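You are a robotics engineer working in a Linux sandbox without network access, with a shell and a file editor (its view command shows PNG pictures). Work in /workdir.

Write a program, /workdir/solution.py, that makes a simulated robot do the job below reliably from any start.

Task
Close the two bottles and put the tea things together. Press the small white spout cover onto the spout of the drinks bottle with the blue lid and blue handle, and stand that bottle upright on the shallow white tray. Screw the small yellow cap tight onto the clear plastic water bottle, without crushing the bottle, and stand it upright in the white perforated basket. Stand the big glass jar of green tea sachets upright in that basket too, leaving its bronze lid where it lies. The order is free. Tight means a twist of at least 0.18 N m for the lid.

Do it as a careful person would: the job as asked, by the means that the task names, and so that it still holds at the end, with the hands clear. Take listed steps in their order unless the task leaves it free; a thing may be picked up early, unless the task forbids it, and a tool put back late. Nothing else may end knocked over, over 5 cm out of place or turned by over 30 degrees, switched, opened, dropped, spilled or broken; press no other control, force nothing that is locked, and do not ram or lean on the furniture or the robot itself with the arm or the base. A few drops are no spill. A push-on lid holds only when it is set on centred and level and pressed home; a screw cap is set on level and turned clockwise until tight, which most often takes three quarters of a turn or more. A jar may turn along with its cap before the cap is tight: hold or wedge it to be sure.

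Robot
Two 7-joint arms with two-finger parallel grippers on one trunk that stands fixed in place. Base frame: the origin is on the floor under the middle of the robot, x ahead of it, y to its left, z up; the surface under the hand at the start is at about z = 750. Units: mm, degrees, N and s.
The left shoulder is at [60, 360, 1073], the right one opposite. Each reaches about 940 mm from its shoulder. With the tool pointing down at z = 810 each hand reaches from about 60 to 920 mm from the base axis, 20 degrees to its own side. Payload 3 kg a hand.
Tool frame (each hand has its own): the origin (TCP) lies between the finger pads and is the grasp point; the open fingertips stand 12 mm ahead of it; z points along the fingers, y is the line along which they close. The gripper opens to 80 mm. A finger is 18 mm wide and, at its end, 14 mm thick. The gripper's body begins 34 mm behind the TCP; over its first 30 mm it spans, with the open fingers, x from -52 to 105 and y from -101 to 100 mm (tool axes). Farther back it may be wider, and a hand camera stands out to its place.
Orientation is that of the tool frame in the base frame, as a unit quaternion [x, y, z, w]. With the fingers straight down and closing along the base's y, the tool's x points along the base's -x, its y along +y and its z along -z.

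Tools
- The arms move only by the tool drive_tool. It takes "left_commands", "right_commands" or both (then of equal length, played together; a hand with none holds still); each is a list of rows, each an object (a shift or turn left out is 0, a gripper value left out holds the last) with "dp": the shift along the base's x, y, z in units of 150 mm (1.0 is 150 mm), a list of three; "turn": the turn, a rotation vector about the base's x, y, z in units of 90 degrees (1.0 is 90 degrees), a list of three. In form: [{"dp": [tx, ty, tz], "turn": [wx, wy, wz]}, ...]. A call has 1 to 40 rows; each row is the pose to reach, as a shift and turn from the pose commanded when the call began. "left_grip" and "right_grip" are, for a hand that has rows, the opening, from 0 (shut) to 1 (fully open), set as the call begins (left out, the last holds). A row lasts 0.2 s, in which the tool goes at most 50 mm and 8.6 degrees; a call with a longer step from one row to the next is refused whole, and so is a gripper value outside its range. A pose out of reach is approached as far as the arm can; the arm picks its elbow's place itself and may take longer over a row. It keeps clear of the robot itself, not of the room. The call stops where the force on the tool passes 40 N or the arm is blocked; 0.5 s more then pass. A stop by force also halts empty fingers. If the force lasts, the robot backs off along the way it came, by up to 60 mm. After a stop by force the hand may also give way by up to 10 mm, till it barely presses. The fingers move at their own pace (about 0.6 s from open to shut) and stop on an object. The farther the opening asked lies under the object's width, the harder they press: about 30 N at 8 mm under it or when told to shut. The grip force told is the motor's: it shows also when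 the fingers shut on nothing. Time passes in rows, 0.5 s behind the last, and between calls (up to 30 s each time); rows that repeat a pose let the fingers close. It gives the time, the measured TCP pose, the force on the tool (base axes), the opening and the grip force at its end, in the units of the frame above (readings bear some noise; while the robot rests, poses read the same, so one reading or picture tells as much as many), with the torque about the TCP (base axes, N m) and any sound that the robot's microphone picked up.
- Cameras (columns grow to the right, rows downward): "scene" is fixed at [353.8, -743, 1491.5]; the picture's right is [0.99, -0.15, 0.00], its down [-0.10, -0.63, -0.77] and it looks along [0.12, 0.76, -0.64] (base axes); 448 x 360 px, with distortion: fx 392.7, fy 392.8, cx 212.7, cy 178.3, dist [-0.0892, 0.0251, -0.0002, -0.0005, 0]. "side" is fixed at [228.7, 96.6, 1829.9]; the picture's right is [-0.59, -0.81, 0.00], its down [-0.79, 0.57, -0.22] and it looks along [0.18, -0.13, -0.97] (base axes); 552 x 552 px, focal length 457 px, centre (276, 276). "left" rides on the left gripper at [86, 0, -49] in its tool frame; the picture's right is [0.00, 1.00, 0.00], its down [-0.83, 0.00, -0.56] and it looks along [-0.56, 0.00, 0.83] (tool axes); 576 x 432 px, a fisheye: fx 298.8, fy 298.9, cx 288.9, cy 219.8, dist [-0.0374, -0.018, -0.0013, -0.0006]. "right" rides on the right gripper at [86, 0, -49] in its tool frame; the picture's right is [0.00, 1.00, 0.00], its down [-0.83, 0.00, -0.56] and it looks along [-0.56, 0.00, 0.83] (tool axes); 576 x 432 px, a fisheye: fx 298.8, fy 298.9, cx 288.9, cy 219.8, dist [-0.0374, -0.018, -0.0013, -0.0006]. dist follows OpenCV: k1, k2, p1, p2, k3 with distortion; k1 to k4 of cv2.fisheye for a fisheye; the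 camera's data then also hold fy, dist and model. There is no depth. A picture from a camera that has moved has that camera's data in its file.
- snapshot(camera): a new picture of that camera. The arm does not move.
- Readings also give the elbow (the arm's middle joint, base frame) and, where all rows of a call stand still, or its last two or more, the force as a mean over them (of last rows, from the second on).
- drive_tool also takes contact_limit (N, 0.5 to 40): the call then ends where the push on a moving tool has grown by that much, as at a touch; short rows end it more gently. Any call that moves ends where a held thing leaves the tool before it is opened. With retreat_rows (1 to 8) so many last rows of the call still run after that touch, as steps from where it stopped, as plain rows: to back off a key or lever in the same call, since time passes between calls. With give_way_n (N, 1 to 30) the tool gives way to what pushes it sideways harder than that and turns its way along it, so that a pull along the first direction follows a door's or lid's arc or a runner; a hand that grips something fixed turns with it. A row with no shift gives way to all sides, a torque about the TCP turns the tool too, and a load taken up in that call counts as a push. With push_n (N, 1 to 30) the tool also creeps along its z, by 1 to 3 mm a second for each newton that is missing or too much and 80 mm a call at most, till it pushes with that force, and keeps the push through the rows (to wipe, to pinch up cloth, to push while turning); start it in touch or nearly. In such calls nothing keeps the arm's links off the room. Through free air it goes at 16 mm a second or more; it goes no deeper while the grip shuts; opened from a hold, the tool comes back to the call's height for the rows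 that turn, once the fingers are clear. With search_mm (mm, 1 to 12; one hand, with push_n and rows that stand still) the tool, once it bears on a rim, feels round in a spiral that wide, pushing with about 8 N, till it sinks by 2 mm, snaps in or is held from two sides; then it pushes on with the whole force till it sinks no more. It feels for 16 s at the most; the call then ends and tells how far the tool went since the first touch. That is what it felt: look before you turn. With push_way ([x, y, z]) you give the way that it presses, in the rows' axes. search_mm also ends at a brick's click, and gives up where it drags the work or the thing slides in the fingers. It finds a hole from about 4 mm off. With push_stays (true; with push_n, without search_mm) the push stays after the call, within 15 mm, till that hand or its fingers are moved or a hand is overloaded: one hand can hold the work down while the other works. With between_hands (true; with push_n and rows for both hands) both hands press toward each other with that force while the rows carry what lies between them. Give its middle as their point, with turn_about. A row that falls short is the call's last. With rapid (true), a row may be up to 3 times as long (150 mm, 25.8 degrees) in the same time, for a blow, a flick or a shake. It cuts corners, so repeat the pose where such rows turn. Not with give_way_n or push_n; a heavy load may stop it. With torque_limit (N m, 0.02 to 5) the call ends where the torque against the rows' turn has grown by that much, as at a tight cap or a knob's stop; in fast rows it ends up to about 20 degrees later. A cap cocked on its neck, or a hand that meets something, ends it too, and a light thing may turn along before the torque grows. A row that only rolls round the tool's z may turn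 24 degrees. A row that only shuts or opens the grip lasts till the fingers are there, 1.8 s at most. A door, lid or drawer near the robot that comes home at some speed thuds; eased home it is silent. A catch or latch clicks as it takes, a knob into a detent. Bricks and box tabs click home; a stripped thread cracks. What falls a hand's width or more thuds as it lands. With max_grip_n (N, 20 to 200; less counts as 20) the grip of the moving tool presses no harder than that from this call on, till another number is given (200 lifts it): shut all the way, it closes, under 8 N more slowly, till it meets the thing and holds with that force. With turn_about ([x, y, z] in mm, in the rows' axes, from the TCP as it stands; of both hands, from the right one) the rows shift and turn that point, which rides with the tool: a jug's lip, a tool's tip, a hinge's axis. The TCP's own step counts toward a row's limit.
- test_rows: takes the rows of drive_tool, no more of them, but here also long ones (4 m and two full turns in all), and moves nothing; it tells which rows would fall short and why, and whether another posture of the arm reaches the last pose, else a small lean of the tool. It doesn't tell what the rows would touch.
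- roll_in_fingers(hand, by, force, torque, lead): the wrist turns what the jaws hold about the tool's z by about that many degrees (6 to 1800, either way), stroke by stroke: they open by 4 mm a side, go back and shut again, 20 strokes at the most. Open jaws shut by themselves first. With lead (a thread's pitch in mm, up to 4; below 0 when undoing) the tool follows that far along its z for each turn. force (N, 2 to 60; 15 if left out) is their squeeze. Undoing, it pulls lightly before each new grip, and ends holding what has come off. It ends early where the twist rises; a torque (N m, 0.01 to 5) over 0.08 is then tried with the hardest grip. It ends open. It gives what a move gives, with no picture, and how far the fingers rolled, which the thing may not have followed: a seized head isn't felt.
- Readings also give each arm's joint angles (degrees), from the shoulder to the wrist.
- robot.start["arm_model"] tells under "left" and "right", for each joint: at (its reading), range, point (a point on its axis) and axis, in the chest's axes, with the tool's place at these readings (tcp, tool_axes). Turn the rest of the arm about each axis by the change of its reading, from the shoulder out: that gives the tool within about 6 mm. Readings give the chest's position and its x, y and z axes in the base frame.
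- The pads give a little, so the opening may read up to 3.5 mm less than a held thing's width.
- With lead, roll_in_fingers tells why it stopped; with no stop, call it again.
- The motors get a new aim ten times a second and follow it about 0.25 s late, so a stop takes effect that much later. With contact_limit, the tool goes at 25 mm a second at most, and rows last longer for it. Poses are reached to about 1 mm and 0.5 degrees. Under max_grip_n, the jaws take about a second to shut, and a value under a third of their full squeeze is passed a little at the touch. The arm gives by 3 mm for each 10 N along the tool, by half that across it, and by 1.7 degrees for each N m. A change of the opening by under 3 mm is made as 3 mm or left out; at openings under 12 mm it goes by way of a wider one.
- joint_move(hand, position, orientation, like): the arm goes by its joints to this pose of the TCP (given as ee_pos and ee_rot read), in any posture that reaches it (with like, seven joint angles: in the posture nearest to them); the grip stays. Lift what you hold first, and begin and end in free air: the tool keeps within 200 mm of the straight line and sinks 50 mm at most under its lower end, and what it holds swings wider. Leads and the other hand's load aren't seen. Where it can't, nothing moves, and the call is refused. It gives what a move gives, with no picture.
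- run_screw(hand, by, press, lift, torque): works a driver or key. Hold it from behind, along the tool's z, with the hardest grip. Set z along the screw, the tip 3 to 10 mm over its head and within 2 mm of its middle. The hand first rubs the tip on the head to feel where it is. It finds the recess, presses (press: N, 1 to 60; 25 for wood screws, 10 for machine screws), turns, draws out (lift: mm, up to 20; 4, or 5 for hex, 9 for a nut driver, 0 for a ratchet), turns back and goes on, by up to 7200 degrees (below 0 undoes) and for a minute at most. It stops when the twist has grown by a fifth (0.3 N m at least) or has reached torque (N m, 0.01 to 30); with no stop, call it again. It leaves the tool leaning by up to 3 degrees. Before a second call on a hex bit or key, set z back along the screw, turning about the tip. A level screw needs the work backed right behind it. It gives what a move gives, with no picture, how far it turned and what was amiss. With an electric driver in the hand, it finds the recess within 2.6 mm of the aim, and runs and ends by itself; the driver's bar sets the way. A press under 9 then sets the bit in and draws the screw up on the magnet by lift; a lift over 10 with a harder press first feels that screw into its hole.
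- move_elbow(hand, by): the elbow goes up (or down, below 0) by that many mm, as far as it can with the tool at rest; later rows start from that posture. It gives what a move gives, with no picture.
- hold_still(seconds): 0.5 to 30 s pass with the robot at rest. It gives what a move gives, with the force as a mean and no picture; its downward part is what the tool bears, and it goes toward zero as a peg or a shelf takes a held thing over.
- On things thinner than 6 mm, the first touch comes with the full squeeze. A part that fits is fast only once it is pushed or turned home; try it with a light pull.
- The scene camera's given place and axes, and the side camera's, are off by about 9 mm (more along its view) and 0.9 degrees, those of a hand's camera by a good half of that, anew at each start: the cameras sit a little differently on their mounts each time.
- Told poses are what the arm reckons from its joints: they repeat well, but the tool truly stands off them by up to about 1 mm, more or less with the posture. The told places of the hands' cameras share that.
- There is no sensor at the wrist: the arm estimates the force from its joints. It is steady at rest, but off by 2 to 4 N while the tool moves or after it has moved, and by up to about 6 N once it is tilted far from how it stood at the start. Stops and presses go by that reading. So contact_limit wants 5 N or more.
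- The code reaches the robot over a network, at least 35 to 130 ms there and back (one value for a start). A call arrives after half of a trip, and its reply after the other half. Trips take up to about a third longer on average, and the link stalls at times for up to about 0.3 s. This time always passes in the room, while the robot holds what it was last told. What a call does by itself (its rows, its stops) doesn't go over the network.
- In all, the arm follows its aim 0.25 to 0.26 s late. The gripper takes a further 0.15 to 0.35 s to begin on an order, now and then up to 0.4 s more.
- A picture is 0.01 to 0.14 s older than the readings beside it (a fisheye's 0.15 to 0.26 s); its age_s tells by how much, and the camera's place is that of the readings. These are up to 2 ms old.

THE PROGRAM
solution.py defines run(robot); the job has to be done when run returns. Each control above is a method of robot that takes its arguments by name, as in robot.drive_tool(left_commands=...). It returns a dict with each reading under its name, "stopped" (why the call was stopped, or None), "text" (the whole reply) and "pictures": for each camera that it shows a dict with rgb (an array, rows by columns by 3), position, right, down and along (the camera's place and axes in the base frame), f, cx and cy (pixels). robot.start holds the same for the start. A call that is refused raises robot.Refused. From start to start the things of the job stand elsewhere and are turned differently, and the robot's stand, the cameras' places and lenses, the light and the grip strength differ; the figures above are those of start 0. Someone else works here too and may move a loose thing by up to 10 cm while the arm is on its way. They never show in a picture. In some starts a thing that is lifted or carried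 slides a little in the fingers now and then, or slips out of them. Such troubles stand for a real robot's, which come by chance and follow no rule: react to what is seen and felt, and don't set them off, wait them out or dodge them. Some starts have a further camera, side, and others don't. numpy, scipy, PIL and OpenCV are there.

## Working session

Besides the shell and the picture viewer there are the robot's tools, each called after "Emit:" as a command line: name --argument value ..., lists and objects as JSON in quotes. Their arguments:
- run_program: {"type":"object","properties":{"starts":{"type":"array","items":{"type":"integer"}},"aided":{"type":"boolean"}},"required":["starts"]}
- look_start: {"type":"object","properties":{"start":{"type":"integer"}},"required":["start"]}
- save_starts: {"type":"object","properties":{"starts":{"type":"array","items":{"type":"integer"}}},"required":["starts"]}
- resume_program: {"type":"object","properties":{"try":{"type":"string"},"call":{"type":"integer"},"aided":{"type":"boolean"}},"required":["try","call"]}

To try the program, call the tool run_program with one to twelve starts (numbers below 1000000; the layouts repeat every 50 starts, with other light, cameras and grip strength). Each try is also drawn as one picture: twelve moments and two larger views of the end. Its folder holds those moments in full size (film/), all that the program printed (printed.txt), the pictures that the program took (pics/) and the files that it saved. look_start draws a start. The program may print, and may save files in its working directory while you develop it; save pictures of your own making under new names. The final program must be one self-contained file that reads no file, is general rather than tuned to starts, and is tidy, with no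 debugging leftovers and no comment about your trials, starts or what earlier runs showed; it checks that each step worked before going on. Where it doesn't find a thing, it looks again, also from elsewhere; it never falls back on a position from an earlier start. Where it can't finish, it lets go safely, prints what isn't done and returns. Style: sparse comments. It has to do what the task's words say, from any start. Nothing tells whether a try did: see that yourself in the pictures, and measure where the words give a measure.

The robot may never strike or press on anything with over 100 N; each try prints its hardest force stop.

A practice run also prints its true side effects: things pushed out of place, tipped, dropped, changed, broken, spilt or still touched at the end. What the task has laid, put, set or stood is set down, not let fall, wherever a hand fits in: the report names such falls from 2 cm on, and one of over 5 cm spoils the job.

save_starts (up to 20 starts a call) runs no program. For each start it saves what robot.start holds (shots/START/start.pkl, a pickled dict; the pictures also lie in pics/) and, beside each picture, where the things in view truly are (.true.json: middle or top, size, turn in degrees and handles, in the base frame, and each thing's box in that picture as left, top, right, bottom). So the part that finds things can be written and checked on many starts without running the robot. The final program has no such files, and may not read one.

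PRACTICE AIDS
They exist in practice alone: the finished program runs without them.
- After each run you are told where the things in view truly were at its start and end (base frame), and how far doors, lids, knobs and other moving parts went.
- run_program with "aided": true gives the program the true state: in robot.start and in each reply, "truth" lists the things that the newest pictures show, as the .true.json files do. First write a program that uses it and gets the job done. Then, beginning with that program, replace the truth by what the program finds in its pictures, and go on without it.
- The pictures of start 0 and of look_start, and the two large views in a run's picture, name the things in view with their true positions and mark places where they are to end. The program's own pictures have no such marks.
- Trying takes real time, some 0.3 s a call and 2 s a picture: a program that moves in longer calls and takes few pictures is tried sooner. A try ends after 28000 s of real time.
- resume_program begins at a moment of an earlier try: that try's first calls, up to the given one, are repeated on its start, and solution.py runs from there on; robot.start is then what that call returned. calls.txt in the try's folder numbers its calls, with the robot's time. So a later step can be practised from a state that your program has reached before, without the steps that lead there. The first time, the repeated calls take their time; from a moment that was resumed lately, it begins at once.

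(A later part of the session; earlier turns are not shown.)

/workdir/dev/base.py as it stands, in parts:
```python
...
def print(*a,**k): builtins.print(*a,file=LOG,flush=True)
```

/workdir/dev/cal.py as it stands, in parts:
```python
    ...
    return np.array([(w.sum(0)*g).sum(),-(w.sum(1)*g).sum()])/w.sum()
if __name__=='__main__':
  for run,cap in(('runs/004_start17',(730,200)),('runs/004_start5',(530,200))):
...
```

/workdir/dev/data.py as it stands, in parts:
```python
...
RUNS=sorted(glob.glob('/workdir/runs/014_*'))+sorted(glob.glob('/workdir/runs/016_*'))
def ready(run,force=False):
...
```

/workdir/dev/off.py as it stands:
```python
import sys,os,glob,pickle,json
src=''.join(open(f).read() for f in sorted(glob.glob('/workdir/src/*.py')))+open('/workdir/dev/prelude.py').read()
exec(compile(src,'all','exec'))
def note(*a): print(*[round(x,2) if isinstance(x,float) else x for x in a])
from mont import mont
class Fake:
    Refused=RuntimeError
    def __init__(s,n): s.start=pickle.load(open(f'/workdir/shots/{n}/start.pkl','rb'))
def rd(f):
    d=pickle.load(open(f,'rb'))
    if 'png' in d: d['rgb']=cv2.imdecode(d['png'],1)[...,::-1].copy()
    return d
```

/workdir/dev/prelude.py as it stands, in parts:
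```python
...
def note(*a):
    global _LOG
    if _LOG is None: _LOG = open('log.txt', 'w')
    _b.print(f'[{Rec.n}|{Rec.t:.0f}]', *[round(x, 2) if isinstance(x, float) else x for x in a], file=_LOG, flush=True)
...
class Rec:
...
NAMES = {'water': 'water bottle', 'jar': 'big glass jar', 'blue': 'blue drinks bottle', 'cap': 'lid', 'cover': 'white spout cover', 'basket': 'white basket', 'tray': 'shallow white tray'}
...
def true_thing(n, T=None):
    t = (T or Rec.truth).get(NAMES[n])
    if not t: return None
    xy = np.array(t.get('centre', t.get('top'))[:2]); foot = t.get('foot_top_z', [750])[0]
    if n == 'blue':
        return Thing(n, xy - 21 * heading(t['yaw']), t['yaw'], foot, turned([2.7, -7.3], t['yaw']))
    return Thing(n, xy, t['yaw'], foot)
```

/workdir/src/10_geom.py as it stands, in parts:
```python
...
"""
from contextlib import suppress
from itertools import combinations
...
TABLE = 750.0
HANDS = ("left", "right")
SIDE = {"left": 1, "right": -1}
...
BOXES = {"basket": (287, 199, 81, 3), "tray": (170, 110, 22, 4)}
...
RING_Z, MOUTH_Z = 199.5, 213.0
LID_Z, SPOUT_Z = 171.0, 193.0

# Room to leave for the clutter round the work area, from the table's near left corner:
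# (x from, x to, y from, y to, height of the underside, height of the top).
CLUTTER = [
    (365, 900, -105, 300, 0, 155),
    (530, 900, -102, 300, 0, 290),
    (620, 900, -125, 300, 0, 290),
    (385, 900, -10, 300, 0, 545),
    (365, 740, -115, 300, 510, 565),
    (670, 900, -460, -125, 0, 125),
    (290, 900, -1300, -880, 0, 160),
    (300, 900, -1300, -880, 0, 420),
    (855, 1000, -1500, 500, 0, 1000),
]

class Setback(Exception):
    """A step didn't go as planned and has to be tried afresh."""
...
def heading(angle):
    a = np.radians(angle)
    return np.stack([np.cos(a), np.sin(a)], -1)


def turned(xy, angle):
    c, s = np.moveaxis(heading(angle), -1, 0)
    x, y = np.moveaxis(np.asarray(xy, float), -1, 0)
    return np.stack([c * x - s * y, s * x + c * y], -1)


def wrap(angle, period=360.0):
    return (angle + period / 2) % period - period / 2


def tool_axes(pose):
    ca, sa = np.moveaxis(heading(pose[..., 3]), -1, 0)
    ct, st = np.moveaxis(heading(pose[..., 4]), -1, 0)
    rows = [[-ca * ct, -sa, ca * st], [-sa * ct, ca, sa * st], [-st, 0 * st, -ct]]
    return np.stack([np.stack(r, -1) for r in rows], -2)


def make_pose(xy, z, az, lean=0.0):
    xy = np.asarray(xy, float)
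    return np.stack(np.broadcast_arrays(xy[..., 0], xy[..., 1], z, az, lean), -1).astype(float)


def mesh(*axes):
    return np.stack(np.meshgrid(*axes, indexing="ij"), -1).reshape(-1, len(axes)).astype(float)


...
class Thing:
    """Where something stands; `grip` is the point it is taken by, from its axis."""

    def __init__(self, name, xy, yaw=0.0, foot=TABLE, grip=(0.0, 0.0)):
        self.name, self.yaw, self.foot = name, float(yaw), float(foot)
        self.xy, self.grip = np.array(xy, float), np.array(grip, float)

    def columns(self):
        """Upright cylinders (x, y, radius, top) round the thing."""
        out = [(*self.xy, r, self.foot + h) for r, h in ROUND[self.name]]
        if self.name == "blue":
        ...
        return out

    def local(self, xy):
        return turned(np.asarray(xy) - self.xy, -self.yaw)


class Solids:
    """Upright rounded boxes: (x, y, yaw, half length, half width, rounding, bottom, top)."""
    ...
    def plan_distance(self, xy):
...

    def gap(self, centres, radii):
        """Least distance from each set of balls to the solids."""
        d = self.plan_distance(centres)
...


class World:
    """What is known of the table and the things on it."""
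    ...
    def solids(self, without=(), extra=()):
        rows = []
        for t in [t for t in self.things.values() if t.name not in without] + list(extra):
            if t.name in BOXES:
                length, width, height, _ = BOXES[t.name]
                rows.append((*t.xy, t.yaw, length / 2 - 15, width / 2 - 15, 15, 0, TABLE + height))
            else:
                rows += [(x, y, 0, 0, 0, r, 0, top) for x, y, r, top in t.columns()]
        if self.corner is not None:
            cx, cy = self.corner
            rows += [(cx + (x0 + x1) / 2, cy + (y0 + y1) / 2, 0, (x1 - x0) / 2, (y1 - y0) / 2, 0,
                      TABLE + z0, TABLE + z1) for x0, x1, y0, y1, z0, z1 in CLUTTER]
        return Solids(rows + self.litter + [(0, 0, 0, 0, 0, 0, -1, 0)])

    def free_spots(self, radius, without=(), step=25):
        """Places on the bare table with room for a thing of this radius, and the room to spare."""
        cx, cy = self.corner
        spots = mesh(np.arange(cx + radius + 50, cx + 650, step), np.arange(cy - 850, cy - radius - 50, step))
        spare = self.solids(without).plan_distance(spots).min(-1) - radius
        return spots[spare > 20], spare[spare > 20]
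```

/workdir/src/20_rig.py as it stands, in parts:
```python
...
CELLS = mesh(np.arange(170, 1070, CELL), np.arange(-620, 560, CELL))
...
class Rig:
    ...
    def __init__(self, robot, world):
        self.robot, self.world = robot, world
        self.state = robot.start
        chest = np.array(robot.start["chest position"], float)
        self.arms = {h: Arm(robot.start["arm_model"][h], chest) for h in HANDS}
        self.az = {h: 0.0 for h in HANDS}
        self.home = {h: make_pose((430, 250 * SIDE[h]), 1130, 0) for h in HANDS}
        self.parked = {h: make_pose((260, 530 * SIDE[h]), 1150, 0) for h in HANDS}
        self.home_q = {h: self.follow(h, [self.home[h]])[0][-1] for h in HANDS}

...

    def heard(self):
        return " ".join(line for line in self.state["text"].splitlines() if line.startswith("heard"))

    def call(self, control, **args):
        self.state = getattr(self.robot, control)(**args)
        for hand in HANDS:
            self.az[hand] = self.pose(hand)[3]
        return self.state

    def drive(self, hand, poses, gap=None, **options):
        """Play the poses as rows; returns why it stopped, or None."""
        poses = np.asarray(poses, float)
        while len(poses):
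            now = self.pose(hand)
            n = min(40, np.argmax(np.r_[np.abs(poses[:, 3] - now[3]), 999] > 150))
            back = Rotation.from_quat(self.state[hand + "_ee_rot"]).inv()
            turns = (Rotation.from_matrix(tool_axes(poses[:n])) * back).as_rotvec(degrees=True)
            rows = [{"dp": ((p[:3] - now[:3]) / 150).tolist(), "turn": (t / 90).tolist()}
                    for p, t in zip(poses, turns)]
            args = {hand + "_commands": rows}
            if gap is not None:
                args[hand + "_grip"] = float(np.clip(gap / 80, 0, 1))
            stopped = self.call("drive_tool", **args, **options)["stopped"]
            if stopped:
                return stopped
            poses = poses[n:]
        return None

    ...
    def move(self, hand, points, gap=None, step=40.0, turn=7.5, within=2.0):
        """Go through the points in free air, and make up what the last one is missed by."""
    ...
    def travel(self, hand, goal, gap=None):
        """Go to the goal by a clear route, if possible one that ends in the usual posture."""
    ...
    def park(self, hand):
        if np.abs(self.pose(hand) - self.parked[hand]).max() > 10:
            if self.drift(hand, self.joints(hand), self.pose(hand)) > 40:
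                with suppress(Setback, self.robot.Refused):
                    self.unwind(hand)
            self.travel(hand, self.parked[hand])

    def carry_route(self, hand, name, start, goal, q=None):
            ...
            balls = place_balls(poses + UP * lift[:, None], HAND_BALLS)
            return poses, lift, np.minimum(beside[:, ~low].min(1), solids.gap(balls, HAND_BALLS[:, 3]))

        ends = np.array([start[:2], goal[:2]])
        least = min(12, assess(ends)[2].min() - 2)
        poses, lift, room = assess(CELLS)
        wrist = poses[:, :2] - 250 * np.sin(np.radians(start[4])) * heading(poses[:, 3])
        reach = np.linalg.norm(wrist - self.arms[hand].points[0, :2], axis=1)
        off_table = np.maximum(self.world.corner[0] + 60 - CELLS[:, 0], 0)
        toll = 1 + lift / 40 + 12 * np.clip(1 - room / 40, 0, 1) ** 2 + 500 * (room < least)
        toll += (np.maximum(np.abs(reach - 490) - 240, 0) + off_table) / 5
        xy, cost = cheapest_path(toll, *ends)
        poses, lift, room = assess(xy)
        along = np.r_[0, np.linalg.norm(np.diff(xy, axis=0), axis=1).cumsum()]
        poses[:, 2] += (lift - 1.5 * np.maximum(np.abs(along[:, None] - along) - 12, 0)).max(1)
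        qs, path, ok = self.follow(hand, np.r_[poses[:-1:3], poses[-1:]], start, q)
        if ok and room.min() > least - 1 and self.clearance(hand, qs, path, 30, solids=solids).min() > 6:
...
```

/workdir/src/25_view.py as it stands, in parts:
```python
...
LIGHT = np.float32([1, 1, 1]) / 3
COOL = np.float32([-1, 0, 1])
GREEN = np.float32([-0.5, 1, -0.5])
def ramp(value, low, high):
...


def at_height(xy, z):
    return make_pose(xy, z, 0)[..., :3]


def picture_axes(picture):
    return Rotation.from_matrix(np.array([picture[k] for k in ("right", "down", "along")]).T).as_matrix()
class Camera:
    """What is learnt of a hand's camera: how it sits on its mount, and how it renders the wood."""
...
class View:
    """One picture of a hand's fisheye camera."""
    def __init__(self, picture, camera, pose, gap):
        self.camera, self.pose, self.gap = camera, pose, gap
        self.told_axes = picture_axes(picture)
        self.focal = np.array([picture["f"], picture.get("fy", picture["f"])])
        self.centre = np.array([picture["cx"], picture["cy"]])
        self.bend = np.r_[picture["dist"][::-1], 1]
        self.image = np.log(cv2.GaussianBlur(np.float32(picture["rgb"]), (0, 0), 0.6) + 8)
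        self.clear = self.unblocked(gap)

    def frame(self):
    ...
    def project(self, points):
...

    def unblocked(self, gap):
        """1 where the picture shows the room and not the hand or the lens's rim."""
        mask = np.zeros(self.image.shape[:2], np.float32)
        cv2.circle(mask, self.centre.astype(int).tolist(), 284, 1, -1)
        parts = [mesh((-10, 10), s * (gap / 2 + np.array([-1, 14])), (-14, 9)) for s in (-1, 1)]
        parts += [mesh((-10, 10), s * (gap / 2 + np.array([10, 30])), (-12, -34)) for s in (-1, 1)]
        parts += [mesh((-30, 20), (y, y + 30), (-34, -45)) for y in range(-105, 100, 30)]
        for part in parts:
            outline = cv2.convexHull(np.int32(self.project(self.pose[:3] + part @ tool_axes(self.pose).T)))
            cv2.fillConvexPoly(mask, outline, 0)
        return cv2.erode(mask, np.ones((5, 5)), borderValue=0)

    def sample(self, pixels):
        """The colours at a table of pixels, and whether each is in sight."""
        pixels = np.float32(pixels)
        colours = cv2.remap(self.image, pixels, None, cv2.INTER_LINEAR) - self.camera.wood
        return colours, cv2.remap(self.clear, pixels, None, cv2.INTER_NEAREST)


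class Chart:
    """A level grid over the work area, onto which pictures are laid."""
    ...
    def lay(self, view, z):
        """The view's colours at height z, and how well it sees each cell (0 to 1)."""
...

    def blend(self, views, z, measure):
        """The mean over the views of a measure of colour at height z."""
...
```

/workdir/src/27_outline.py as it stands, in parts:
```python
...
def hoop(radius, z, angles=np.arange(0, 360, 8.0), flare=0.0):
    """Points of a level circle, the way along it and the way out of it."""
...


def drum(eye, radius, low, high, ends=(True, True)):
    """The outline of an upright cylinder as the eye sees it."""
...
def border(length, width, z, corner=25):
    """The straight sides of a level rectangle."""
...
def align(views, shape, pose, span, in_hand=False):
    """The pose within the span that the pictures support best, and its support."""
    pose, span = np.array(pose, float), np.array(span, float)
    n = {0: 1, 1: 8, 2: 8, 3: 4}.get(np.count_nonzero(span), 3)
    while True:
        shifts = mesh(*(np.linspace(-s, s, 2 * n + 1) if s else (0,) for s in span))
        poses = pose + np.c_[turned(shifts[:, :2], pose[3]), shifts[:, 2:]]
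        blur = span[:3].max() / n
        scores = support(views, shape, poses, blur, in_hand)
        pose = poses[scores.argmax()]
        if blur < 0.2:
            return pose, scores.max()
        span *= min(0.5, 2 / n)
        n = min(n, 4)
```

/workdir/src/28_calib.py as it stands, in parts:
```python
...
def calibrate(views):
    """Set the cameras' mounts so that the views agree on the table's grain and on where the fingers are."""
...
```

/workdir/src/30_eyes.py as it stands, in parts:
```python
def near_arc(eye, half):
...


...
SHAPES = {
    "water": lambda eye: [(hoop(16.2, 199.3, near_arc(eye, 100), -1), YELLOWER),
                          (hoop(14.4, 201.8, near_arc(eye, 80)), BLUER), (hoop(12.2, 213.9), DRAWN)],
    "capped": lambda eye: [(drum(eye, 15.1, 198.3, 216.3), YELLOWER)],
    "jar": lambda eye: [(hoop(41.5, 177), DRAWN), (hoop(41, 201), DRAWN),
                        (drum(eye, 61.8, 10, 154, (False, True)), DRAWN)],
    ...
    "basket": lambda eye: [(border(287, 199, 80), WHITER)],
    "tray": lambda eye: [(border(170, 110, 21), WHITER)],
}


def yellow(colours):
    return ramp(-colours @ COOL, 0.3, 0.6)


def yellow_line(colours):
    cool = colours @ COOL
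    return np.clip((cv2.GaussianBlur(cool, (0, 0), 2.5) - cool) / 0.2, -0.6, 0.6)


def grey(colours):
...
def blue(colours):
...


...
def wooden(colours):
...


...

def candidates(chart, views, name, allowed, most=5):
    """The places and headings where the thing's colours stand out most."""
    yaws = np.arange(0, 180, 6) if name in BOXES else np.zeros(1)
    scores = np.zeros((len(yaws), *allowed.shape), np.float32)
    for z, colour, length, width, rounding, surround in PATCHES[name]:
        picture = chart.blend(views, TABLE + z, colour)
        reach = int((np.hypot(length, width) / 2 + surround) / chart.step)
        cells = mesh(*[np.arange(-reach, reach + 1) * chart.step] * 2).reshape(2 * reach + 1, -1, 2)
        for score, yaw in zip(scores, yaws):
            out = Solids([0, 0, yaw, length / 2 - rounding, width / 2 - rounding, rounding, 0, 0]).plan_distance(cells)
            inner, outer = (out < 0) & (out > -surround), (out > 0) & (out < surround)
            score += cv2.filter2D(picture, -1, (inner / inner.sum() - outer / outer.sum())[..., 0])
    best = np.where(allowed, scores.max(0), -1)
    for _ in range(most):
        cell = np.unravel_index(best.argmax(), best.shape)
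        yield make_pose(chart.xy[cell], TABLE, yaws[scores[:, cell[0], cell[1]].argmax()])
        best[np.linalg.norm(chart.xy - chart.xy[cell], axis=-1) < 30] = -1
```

```bash
cd /workdir && python3 - <<'EOF'
import re
p='src/30_eyes.py'; s=open(p).read()
s=s.replace('''    cool = colours @ COOL
    return ramp(cool, 0.22, 0.14) * ramp(cool, -0.3, -0.2) * ramp(colours @ LIGHT, -0.9, -0.6)
''','''    cool, light, greenish = (colours @ measure for measure in (COOL, LIGHT, GREEN))
    return ramp(cool, 0.22, 0.14) * ramp(cool, -0.36, -0.26) * ramp(light, -0.9, -0.6) * ramp(greenish, -0.08, -0.05)
''')
s=s.replace('''    "tray": lambda eye: [(border(170, 110, 21), WHITER)],
}
''','''    "tray": lambda eye: [(border(170, 110, 21), WHITER)],
}
# The least support by which a shape counts as seen from near by.
LEAST = {"water": 0.2, "capped": 0.25, "jar": 0.15, "blue": 0.18, "spout": 0.18, "covered": 0.18,
         "cap": 0.25, "cover": 0.17, "basket": 0.2, "tray": 0.2}
# The edges of a cap or cover that show between the fingers.
IN_HAND = {
    "cap": lambda eye: [(hoop(15.3, 1, near_arc(eye, 72), -1), YELLOWER),
                        (hoop(15, 13.4, near_arc(-eye, 56), 1), YELLOWER)],
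    "cover": lambda eye: [(hoop(11.6, 1, near_arc(eye, 72), -1), DRAWN), (hoop(11.6, 31.7, near_arc(-eye, 56), 1), DRAWN),
                          (drum(eye, 11.6, 0, 12, (False, False)), DRAWN)],
}
''')
s+='''

def rising_edge(profile, places, reach=12):
    return places[reach:][np.convolve(profile, np.repeat([1, -1], reach), "valid").argmax()]


def handle_heading(views, pose):
    angles = np.arange(0, 360, 3.0)
    points = at_height(pose[:2] + np.array([52, 60, 68])[:, None, None] * heading(angles), pose[2] + 145)
    blues = sum(blue(colours) * seen for colours, seen in (view.sample(view.project(points)) for view in views))
    apart = np.abs(wrap(angles - angles[:, None]))
    return angles[((13 * (apart < 7) - 5 * (apart < 20)) @ blues.sum(0)).argmax()]


# Where the left hand looks from, in rounds: (x from the table's near edge, y, z, heading, lean).
TOURS = [
    [(320, 180, 1130, 0, 0), (380, 160, 1100, -60, 0), (320, 120, 1100, -150, -10)],
    [(320, 40, 1100, 50, 0), (190, 200, 1080, -90, 0)],
    [(200, 60, 1050, 0, -15), (450, 60, 1050, 0, 10), (300, 60, 1050, -120, 0), (200, 260, 1050, -30, -15)],
]


class Eyes:
    """Finds the table and the things on it with the hands' cameras."""

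    def __init__(self, rig):
        self.rig, self.world, self.things = rig, rig.world, rig.world.things
        self.cameras = {h: Camera(rig.robot.start["pictures"][h], rig.pose(h)[:3]) for h in HANDS}
        self.chart = Chart(2.5)
        self.table = None

    def snap(self, hand):
        picture = self.rig.robot.snapshot(camera=hand)["pictures"][hand]
        return View(picture, self.cameras[hand], self.rig.pose(hand), self.rig.gap(hand))

    def tour(self, stops):
        rig, views = self.rig, []
        for hand in HANDS:
            for x, y, z, az, lean in stops:
                with suppress(Setback):
                    xy = (72 + x + 0.7 * self.world.corner[0], y * SIDE[hand])
                    rig.travel(hand, make_pose(xy, z, az * SIDE[hand], lean), 80)
                    Rec.tag = 'survey'  #D
                    views.append(self.snap(hand))
            rig.park(hand)
        return views

    def find_table(self, views):
        """Learn the wood's colour and where the table's near left corner is."""
        x, y = np.moveaxis(self.chart.xy, -1, 0)
        near, left = (340, 445) if self.world.corner is None else self.world.corner
        region = (np.abs(x - near - 310) < 250) & (np.abs(y - left + 445) < 300)
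        for camera in self.cameras.values():
            laid = [self.chart.lay(view, TABLE) for view in views if view.camera is camera]
            camera.wood = camera.wood + np.median(np.concatenate([c[region & (seen > 0)] for c, seen in laid]), 0)
        wood = self.chart.blend(views, TABLE, wooden)
        near = rising_edge(wood[:160, np.abs(y[0]) < 350].mean(1), x[:, 0])
        left = rising_edge(wood[np.abs(x[:, 0] - near - 130) < 110].mean(0)[:-150:-1], y[0, ::-1])
        self.world.corner = np.array([near, left])
        clutter = Solids([row for row in self.world.clutter() if row[6] <= TABLE])
        self.table = (x > near + 8) & (y < left - 8) & (clutter.plan_distance(self.chart.xy).min(-1) > -10)

    def fit(self, views, name, pose, span):
        """The thing as the views show it near the pose, and its support as a multiple of the least."""
        def best(shape, around, reach):
            found, score = align(views, SHAPES[shape], around, (reach, reach, 0, 5 * (name in BOXES), 0))
            return found, score / LEAST[shape]

        pose = make_pose(pose[:2], TABLE if name in BOXES else self.world.floor(pose[:2]), pose[3])
        found, score = best(name, pose, span * {"jar": 2, "blue": 1.2}.get(name, 1))
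        closed, grip = False, np.zeros(2)
        if name == "water":
            capped, sure = best("capped", pose, span)
            if sure > max(0.6, 0.7 * score):
                found, score, closed = capped, sure, True
        if name == "blue":
            if len(views) > 1:
                found[3] = handle_heading(views, found)
            grip = turned(SPOUT, found[3])
            (spout, sure), (covered, surer) = (best(shape, found + np.r_[grip, 0, 0, 0], 4) for shape in ("spout", "covered"))
            closed = surer > max(0.6, sure)
            note('   spout', sure, surer, spout[:2] - found[:2] - grip, covered[:2] - found[:2] - grip)  #D
            if len(views) == 1:
                grip, score = (covered if closed else spout)[:2] - found[:2], min(score, max(sure, surer))
        return Thing(name, found[:2], found[3], found[2], grip, closed), score

    def find(self, views, name):
        """Update the thing from where it was last seen or from anywhere on the table; False if it isn't seen."""
        options = []
        if name in self.things:
            thing, score = self.fit(views, name, self.things[name].pose(), 8)
            options.append((thing, 1.25 * score))
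        for pose in candidates(self.chart, views, name, self.table):
            if any(score > 1.25 for _, score in options):
                break
            options.append(self.fit(views, name, pose, 10))
        thing, score = max(options, key=lambda option: option[1])
        chk(thing, score, len(options))  #D
        if score > 0.6:
            self.things[name] = thing
        return score > 0.6

    def find_litter(self, views):
        """Whatever else covers the wood is kept clear of as a low box."""
        for view in views:
            for thing in self.things.values():
                view.hide(thing.hulls())
        covered = self.chart.blend(views, TABLE + 10, lambda colours: 1 - wooden(colours)) > 0.5
        covered = cv2.morphologyEx(np.uint8(covered & self.table), cv2.MORPH_OPEN, np.ones((9, 9)))
        count, labels = cv2.connectedComponents(covered)
        boxes = (cv2.minAreaRect(np.float32(self.chart.xy[labels == k])) for k in range(1, count))
        self.world.litter = [(*middle, yaw, max(length / 2 - 15, 0), max(width / 2 - 15, 0), 17, 0, TABLE + 55)
                             for middle, (length, width), yaw in boxes]
        note('litter', np.array(self.world.litter).reshape(-1, 8)[:, :5].round().astype(int).tolist())  #D

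    def learn_room(self):
        """Find the table and set up the cameras; returns the views taken for it."""
        views = []
        for hand in HANDS:
            self.rig.move(hand, make_pose((400, 260 * SIDE[hand]), 1150, 0, -20), 80)
            Rec.tag = 'first'  #D
            views.append(self.snap(hand))
        self.find_table(views)
        for hand in HANDS:
            self.rig.park(hand)
        views += self.tour(TOURS[0] + TOURS[1])
        calibrate(views)
        self.find_table(views)
        note('corner', self.world.corner, [c.mount for c in self.cameras.values()])  #D
        return views

    def survey(self, names):
        """Look the table over, from more and more places until all is found; returns what wasn't."""
        first = self.table is None
        views, missing = [], list(names)
        for stops in TOURS[1:] if first else TOURS:
            views += self.learn_room() if self.table is None else self.tour(stops)
            missing = [name for name in missing if not self.find(views, name)]
            if not missing:
                break
        if first:
            self.find_litter(views)
        return missing

    def look(self, hand, name):
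        """Measure the thing from where the hand stands."""
        Rec.tag = 'look_' + name  #D
        thing, score = self.fit([self.snap(hand)], name, self.things[name].pose(), 12)
        chk(thing, score)  #D
        if score < 1:
            raise Setback(f"the {name} isn't where it was")
        self.things[name] = thing
        return thing
'''
open(p,'w').write(s)

p='src/25_view.py'; s=open(p).read()
a=s.index('    def unblocked(self'); b=s.index('    def sample(self')
s=s[:a]+'''    def hide(self, hulls):
        """Leave out of the picture whatever lies in front of or behind these convex bodies."""
        for hull in hulls:
            cv2.fillConvexPoly(self.clear, cv2.convexHull(np.int32(self.project(hull))), 0)

'''+s[b:]
s=s.replace('''        self.clear = self.unblocked(gap)
''','''        self.clear = cv2.circle(np.zeros(self.image.shape[:2], np.float32), self.centre.astype(int).tolist(), 284, 1, -1)
        hand = [mesh((-10, 10), s * (gap / 2 + np.array([-1, 14])), (-14, 9)) for s in (-1, 1)]
        hand += [mesh((-10, 10), s * (gap / 2 + np.array([10, 30])), (-12, -34)) for s in (-1, 1)]
        hand += [mesh((-30, 20), (y, y + 30), (-34, -45)) for y in range(-105, 100, 30)]
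        self.hide(pose[:3] + part @ tool_axes(pose).T for part in hand)
        self.clear = cv2.erode(self.clear, np.ones((5, 5)), borderValue=0)
''')
s=s.replace('''def at_height(xy, z):
    return make_pose(xy, z, 0)[..., :3]


''','')
open(p,'w').write(s)

p='src/10_geom.py'; s=open(p).read()
s=s.replace('''def mesh(*axes):''','''def at_height(xy, z):
    return make_pose(xy, z, 0)[..., :3]


def mesh(*axes):''')
s=s.replace('LID_Z, SPOUT_Z = 171.0, 193.0\n','LID_Z, SPOUT_Z = 171.0, 193.0\nSPOUT = (2.7, -7.3)\n')
s=s.replace('''grip=(0.0, 0.0)):
        self.name, self.yaw, self.foot = name, float(yaw), float(foot)
        self.xy, self.grip = np.array(xy, float), np.array(grip, float)
''','''grip=(0.0, 0.0), closed=False):
        self.name, self.yaw, self.foot, self.closed = name, float(yaw), float(foot), closed
        self.xy, self.grip = np.array(xy, float), np.array(grip, float)

    def pose(self):
        return make_pose(self.xy, self.foot, self.yaw)
''')
s=s.replace('''    def local(self, xy):
        return turned(np.asarray(xy) - self.xy, -self.yaw)
''','''    def hulls(self):
        """Corners of convex bodies that enclose the thing."""
        if self.name in BOXES:
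            length, width, height, _ = BOXES[self.name]
            rings = [(self.xy + turned(mesh((-1, 1), (-1, 1)) * (length / 2 + 5, width / 2 + 5), self.yaw), TABLE + height)]
        else:
            rings = [((x, y) + (r + 6) * heading(np.arange(0, 360, 30)), top) for x, y, r, top in self.columns()]
        return [np.r_[at_height(ring, TABLE), at_height(ring, top + 3)] for ring, top in rings]

    def local(self, xy):
        return turned(np.asarray(xy) - self.xy, -self.yaw)

    def contains(self, xy, radius=0.0):
        return bool((np.abs(self.local(xy)) < np.array(BOXES[self.name][:2]) / 2 - radius).all())
''')
s=s.replace('''        if self.corner is not None:
            cx, cy = self.corner
            rows += [(cx + (x0 + x1) / 2, cy + (y0 + y1) / 2, 0, (x1 - x0) / 2, (y1 - y0) / 2, 0,
                      TABLE + z0, TABLE + z1) for x0, x1, y0, y1, z0, z1 in CLUTTER]
        return Solids(rows + self.litter + [(0, 0, 0, 0, 0, 0, -1, 0)])
''','''        return Solids(rows + self.litter + self.clutter())

    def clutter(self):
        cx, cy = self.corner
        return [(cx + (x0 + x1) / 2, cy + (y0 + y1) / 2, 0, (x1 - x0) / 2, (y1 - y0) / 2, 0, TABLE + z0, TABLE + z1)
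                for x0, x1, y0, y1, z0, z1 in CLUTTER]

    def floor(self, xy):
        """The height of what a thing at this place stands on."""
        return TABLE + sum(BOXES[box][3] for box in BOXES if box in self.things and self.things[box].contains(xy))
''')
open(p,'w').write(s)
EOF
cat >> dev/prelude.py <<'EOF'
def chk(t, score, *more):
    u = true_thing(t.name)
    err = '' if u is None else (t.xy + t.grip - u.xy - u.grip, round(wrap(t.yaw - u.yaw, 180 if t.name in BOXES else 360), 1) if t.name in ('blue', 'tray', 'basket') else '')
    note('  see', t.name, t.xy, 'closed' * bool(t.closed), 'score', float(score), *more, *err)
EOF
cat > dev/c5.py <<'EOF'
from data import *
import off,time
class FR:
    def __init__(s): s.world=World(); s.robot=Fake(0)
    def pose(s,h): return np.zeros(5)
def eyes_for(r):
    cams,vs=ready(r); e=Eyes(FR()); e.cameras=cams
    for c in cams.values(): c.wood=c.wood*0
    sv=[v for v in vs if v.tag in('first','survey')][:12]
    e.find_table(sv[:2]); c0=e.world.corner; e.find_table(sv)
    return e,vs,sv,c0
ORDER=("basket","tray","jar","blue","water","cap","cover")
if __name__=='__main__':
  for r in RUNS:
    t=time.time(); e,vs,sv,c0=eyes_for(r); Rec.truth=sv[-1].T
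    print('==',r[-8:],c0-(240,445)-vs[0].shift,e.world.corner-(240,445)-vs[0].shift)
    for n in ORDER: e.find(sv,n)
    e.find_litter(sv); print(time.time()-t)
EOF
cd dev && python3 c5.py
```

```text
== 4_start0 [10.  0.] [10.  0.]
  see basket [ 424.81 -150.53]  score 3.08 1 [-0.19  0.47] -0.3
  see tray [326.5  175.63]  score 2.34 1 [0.5  0.63] 0.7
  see jar [704.22 -38.91]  score 1.34 1 [-0.78 -0.91] 
   spout 1.21 -0.7 [ 1.32 -1.38] [-3.38 -6.34]
  see blue [ 663.5  -177.56]  score 2.9 1 [-2.04  0.07] 0.0
  see water [823.59  -6.56]  score 1.39 1 [0.59 0.44] 
  see cap [580.16 150.62]  score 2.42 1 [0.16 0.62] 
  see cover [540.    40.94]  score 2.0 1 [0.   0.94] 
litter [[596, -385, 90, 22, 56], [637, 304, 4, 64, 27], [825, -200, 90, 30, 32], [1091, -414, 0, 0, 4]]
6.978236198425293
== _start17 [7.5 0. ] [10.  0.]
  see basket [ 610.31 -150.16]  score 2.95 1 [ 0.31 -0.16] -0.1
  see tray [488.07 304.16]  score 2.43 1 [0.07 0.16] 0.5
  see jar [857.5   11.72]  score 1.19 5 [2.5  0.72] 
   spout 0.94 -0.37 [-0.5   0.61] [-3.67 -5.43]
  see blue [ 782.88 -215.81]  score 2.54 1 [0.48 0.71] 0.0
  see water [967.66 300.  ]  score 0.69 5 [1.66 0.  ] 
  see cap [730.31 200.16]  score 2.37 1 [0.31 0.16] 
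  see cover [690.31  90.16]  score 2.18 1 [0.31 0.16] 
litter [[751, -329, 90, 21, 59], [787, 354, 4, 64, 27], [972, -151, 0, 37, 31]]
7.424260139465332
== 6_start1 [10.  0.] [10.  0.]
  see basket [ 386.29 -119.45]  score 2.97 1 [-0.71  0.55] 0.2
  see tray [469.19 288.09]  score 2.5 1 [-0.81  1.09] 0.1
  see jar [753.12 -38.44]  score 1.26 1 [-1.88 -0.44] 
   spout 1.65 -0.06 [1.25 1.11] [ 6.48 -2.92]
  see blue [599.25 -54.38]  score 3.17 1 [-0.59 -0.86] 1.0
  see water [889.69 114.84]  score 1.28 1 [0.69 0.84] 
  see cap [629.06 150.94]  score 2.11 1 [-0.94  0.94] 
  see cover [589.69  40.62]  score 1.36 1 [-0.31  0.62] 
litter [[646, -386, 0, 56, 24], [686, 304, 4, 65, 27], [869, -198, 0, 36, 30]]
5.891670227050781
== 6_start2 [10.  0.] [12.5  0. ]
  see basket [ 387.42 -140.02]  score 3.05 1 [-0.58  0.98] -0.3
  see tray [319.08 289.53]  score 1.87 1 [0.08 1.53] 0.1
  see jar [705.31 -38.91]  score 1.37 1 [0.31 0.09] 
   spout 1.32 -0.32 [0.87 0.55] [-3.48 -5.86]
  see blue [ 658.56 -198.69]  score 2.9 1 [0.79 0.12] 1.0
  see water [839.69 -14.38] closed score 0.82 5 [-0.31  0.62] 
  see cap [580.78 151.41]  score 2.42 1 [0.78 1.41] 
  see cover [540.62  41.25]  score 2.41 1 [0.62 1.25] 
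litter [[599, -385, 90, 22, 56], [638, 304, 4, 64, 27], [822, -200, 0, 35, 30], [1092, -424, 90, 4, 0]]
7.761930465698242
== 6_start3 [10.  0.] [10.  0.]
  see basket [ 487.79 -118.67]  score 2.93 1 [-0.21  0.33] 0.4
  see tray [399.56 336.05]  score 2.52 1 [-0.44  0.05] 0.3
  see jar [754.22  11.88]  score 1.26 1 [-0.78  0.88] 
   spout 1.53 -0.27 [ 1.03 -0.46] [-1.32 -5.43]
  see blue [ 727.   -166.75]  score 2.75 1 [0.77 0.1 ] 2.0
  see water [772.34 224.69]  score 0.95 5 [0.34 0.69] 
  see cap [629.69 200.47]  score 2.35 1 [-0.31  0.47] 
  see cover [589.84  90.47]  score 2.03 1 [-0.16  0.47] 
litter [[647, -330, 0, 55, 20], [686, 354, 4, 64, 27], [871, -150, 90, 30, 36]]
7.6474974155426025
== 6_start4 [10.  0.] [10.  0.]
  see basket [ 488.35 -165.63]  score 3.03 1 [0.35 0.37] 0.3
  see tray [532.37 232.68]  score 2.63 1 [0.37 0.68] -0.2
  see jar [807.97 -88.12]  score 1.31 1 [2.97 0.88] 
   spout 0.74 -0.21 [ 0.99 -1.49] [-4.38 -5.88]
  see blue [ 744.56 -272.  ]  score 2.83 1 [-0.18  0.71] 0.0
  see water [904.22 142.66]  score 1.23 5 [1.22 1.66] 
  see cap [680.47 100.78]  score 2.33 1 [0.47 0.78] 
  see cover [640.94  -9.22]  score 2.04 1 [0.94 0.78] 
litter [[701, -434, 90, 19, 59], [737, 254, 4, 65, 27], [922, -251, 90, 31, 37]]
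8.571191549301147
== 6_start5 [12.5 -2.5] [10.  -2.5]
  see basket [ 309.48 -152.67]  score 3.21 1 [-0.52 -0.67] -0.5
  see tray [329.06 293.75]  score 2.55 1 [-0.94  0.75] 0.4
  see jar [654.22  10.94]  score 1.42 1 [-0.78 -0.06] 
   spout 1.51 -0.29 [-1.41 -1.3 ] [-0.4  -6.51]
  see blue [ 622.62 -209.81]  score 2.86 1 [ 0.48 -0.14] -2.0
  see water [779.06 292.81]  score 0.84 5 [2.06 0.81] 
  see cap [530.   200.31]  score 2.39 1 [0.   0.31] 
  see cover [489.84  90.16]  score 2.33 1 [-0.16  0.16] 
litter [[546, -334, 90, 24, 56], [586, 353, 3, 65, 26], [771, -151, 90, 31, 34], [1049, -178, 90, 202, 0]]
7.092961072921753
== 6_start6 [12.5  0. ] [12.5  0. ]
  see basket [ 468.67 -421.9 ]  score 2.54 1 [ 2.67 -1.9 ] 0.4
  see tray [569.76 253.76]  score 2.64 1 [-0.24  0.76] 0.2
  see jar [808.75 -88.12]  score 1.25 5 [ 3.75 -0.12] 
   spout 1.29 -0.35 [-1.06  0.66] [ 5.26 -2.53]
  see blue [ 673.5  -281.12]  score 2.6 1 [2.11 0.4 ] 0.0
  see water [750.94  46.09]  score 1.27 1 [0.94 1.09] 
  see cap [680.62 100.78]  score 2.44 1 [0.62 0.78] 
  see cover [640.78  -9.69]  score 2.17 1 [0.78 0.31] 
litter [[702, -440, 0, 60, 22], [736, 255, 90, 27, 64], [924, -250, 90, 30, 36], [1018, 260, 90, 0, 0]]
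7.885172367095947
== 6_start7 [12.5  0. ] [12.5  0. ]
  see basket [ 388.41 -394.82]  score 2.58 1 [ 0.41 -0.82] -0.4
  see tray [380.19 293.28]  score 2.17 1 [2.19 1.28] -0.6
  see jar [755.62 -38.59]  score 1.26 1 [ 0.62 -0.59] 
   spout 1.24 -0.4 [-0.73  1.4 ] [-4.71 -5.43]
  see blue [ 651.5  -181.19]  score 2.71 1 [1.06 0.39] -1.0
  see water [867.5   82.66]  score 1.42 1 [3.5  0.66] 
  see cap [631.88 150.62]  score 2.36 1 [1.88 0.62] 
  see cover [591.56  40.62]  score 2.03 1 [1.56 0.62] 
litter [[645, -385, 90, 22, 55], [689, 304, 5, 65, 27], [872, -201, 90, 29, 35]]
7.317596197128296
== 6_start8 [10.   2.5] [10.  0.]
  see basket [ 543.42 -172.35]  score 2.69 1 [-0.58  0.65] 0.5
  see tray [462.43 332.39]  score 2.51 1 [0.43 1.39] -0.4
  see jar [807.34 -39.38]  score 1.21 5 [ 2.34 -1.38] 
   spout 0.52 -0.51 [-0.28  1.44] [-2.09 -5.24]
  see blue [ 757.31 -171.56]  score 2.44 1 [0.13 0.82] 1.0
  see water [795.31 169.22]  score 1.1 5 [0.31 0.22] 
  see cap [680.62 150.94]  score 2.37 1 [0.62 0.94] 
  see cover [640.47  40.78]  score 2.02 1 [0.47 0.78] 
litter [[697, -385, 90, 22, 55], [737, 305, 4, 64, 26], [925, -202, 90, 28, 32]]
8.603195905685425
```

```bash
cd /workdir && python3 - <<'EOF'
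p='src/10_geom.py'; s=open(p).read()
a=s.index('CLUTTER = ['); b=s.index(']\n',a)
s=s[:a]+'''CLUTTER = [
    (355, 900, -105, 300, 0, 155),
    (520, 900, -102, 300, 0, 290),
    (610, 900, -125, 300, 0, 290),
    (375, 900, -10, 300, 0, 545),
    (355, 730, -115, 300, 510, 565),
    (660, 900, -460, -125, 0, 125),
    (280, 900, -1300, -880, 0, 160),
    (290, 900, -1300, -880, 0, 420),
    (845, 1000, -1500, 500, 0, 1000),
'''+s[b:]
s=s.replace('np.arange(cx + radius + 50, cx + 650, step)','np.arange(cx + radius + 40, cx + 640, step)')
s=s.replace('from contextlib import suppress','from collections import Counter\nfrom contextlib import contextmanager, suppress')
open(p,'w').write(s)

p='src/20_rig.py'; s=open(p).read()
s=s.replace('self.world.corner[0] + 60 - CELLS','self.world.corner[0] + 50 - CELLS')
s=s.replace('''    def heard(self):
        return " ".join(line for line in self.state["text"].splitlines() if line.startswith("heard"))

    def call(self, control, **args):
        self.state = getattr(self.robot, control)(**args)
''','''    def call(self, control, **args):
        try:
            self.state = getattr(self.robot, control)(**args)
        except self.robot.Refused as refusal:
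            raise Setback(f"{control} was refused: {refusal}") from refusal
        self.heard += " ".join(line for line in self.state["text"].splitlines() if line.startswith("heard"))
''')
s=s.replace('''        self.state = robot.start
''','''        self.state, self.heard = robot.start, ""
''')
s=s.replace('suppress(Setback, self.robot.Refused)','suppress(Setback)')
s=s.replace('''            n = min(40, np.argmax(np.r_[np.abs(poses[:, 3] - now[3]), 999] > 150))
            back = Rotation.from_quat(self.state[hand + "_ee_rot"]).inv()
            turns = (Rotation.from_matrix(tool_axes(poses[:n])) * back).as_rotvec(degrees=True)
''','''            back = Rotation.from_quat(self.state[hand + "_ee_rot"]).inv()
            roll = (Rotation.from_matrix(tool_axes(now)) * back).as_rotvec(degrees=True)
            if np.linalg.norm(roll) > 0.9:
                level = [{"turn": (k * roll / 90).tolist()} for k in np.linspace(0, 1, int(np.linalg.norm(roll) / 5) + 2)]
                self.call("drive_tool", **{hand + "_commands": level})
                back = Rotation.from_quat(self.state[hand + "_ee_rot"]).inv()
            n = min(40, np.argmax(np.r_[np.linalg.norm(poses[:, 3:] - now[3:], axis=1), 999] > 150))
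            turns = (Rotation.from_matrix(tool_axes(poses[:n])) * back).as_rotvec(degrees=True)
''') if False else s
open(p,'w').write(s)

p='src/30_eyes.py'; s=open(p).read()
a=s.index('# The least support by'); b=s.index('# The edges of a cap or cover')
s=s[:a]+'''# The least support by which a shape counts as seen: (in one near view, in several far ones).
LEAST = {"water": (0.18, 0.09), "capped": (0.25, 0.18), "jar": (0.15, 0.11), "blue": (0.18, 0.22),
         "spout": (0.18, 1), "covered": (0.18, 1), "cap": (0.25, 0.25), "cover": (0.17, 0.16),
         "basket": (0.2, 0.3), "tray": (0.2, 0.22)}
'''+s[b:]
a=s.index('    def fit(self'); b=s.index('    def find_litter')
s=s[:a]+'''    def fit(self, views, name, pose, span):
        """The thing as the views show it near the pose, and its support as a multiple of the least."""
        near = len(views) == 1

        def best(shape, around, reach):
            found, score = align(views, SHAPES[shape], around, (reach, reach, 0, 5 * (name in BOXES), 0))
            return found, score / LEAST[shape][0 if near else 1]

        pose = make_pose(pose[:2], TABLE if name in BOXES else self.world.floor(pose[:2]), pose[3])
        found, score = best(name, pose, span * {"jar": 2, "blue": 1.2}.get(name, 1))
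        closed, grip = name in self.things and self.things[name].closed, np.zeros(2)
        if name == "water":
            capped, sure = best("capped", pose, span)
            note('   water/capped', score, sure)  #D
            closed = sure > 1 if near else closed
            if closed and sure > 1:
                found, score = capped, sure
        elif name == "blue" and near:
            spout = found + np.r_[turned(SPOUT, found[3]), 0, 0, 0]
            (bare, sure), (covered, surer) = (best(shape, spout, 5) for shape in ("spout", "covered"))
            note('   blue/spout/covered', score, sure, surer)  #D
            closed = surer > sure
            grip, score = (covered if closed else bare)[:2] - found[:2], min(score, max(sure, surer))
        elif name == "blue":
            found[3] = handle_heading(views, found)
            grip = turned(SPOUT, found[3])
        return Thing(name, found[:2], found[3], found[2], grip, closed), score

    def find(self, views, name):
        """Update the thing from where it was last seen or from anywhere on the table; False if it isn't seen."""
        options = []
        if name in self.things:
            thing, score = self.fit(views, name, self.things[name].pose(), 8)
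            options.append((thing, 1.2 * score))
        places = candidates(self.chart, views, name, self.table)
        while len(options) < 6 and all(score < 1.6 for _, score in options):
            options.append(self.fit(views, name, next(places), 10))
        thing, score = max(options, key=lambda option: option[1])
        chk(thing, score, np.array([o[1] for o in options]))  #D
        if score > 1:
            self.things[name] = thing
        return score > 1

'''+s[b:]
s=s.replace('''def candidates(chart, views, name, allowed, most=5):
    """The places and headings where the thing's colours stand out most."""''','''def candidates(chart, views, name, allowed):
    """The places and headings where the thing's colours stand out, the best first."""''')
s=s.replace('    for _ in range(most):\n','    while True:\n')
s=s.replace('72 + x + 0.7','65 + x + 0.7')
s=s.replace('''        self.table = (x > near + 8) & (y < left - 8) & (clutter.plan_distance(self.chart.xy).min(-1) > -10)''','''        self.table = (x > near + 8) & (y < left - 8) & (clutter.plan_distance(self.chart.xy).min(-1) > -10)
        self.table &= x < near + 780''')
s=s.replace('''        thing, score = self.fit([self.snap(hand)], name, self.things[name].pose(), 12)
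''','''        self.view = self.snap(hand)
        thing, score = self.fit([self.view], name, self.things[name].pose(), 12)
''')
s=s.replace('        self.table = None\n','        self.table = self.view = None\n')
s+='''
    def slide(self, name, depth):
        """How far the held cap or cover has slid from its place in the fingers, by the last look."""
        pose = self.view.pose
        usual = pose + np.r_[1.4 * heading(pose[3]), -depth - 0.8, 0, 0]
        found, score = align([self.view], IN_HAND[name], usual, (8, 0, 8, 0, 0), True)
        shift = (found - usual)[:3]
        note('  slide', name, shift, float(score), 'true', true_thing(name) and np.r_[true_thing(name).xy, true_thing(name).foot + depth] - pose[:3], Rec.truth.get(NAMES[name], {}).get('tilt'))  #D
        if score < 0.2:
            raise Setback(f"the {name} sits badly in the fingers")
        return shift * (np.linalg.norm(shift) > 2.0)
'''
open(p,'w').write(s)
EOF
grep -n "drive" src/20_rig.py | head -20; grep -n -i "refus" -r runs/0*/printed.txt | head
```

```text
68:    def drive(self, hand, poses, gap=None, **options):
81:            stopped = self.call("drive_tool", **args, **options)["stopped"]
89:        return self.call("drive_tool", **{hand + "_commands": [{"dp": [0, 0, 0]}] * rows}, **args, **options)
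100:            stopped = self.drive(hand, np.r_[path, path[-1:]], gap)
113:        return bool(self.drive(hand, path, contact_limit=limit))
271:        return self.drive(hand, np.stack([np.interp(marks[1:] + marks[-1:], along, c) for c in poses.T], 1))
runs/016_start5/printed.txt:60:    raise Refused(got["refused"])
runs/016_start5/printed.txt:61:Refused: row 1 steps farther than a row can; nothing moved
```

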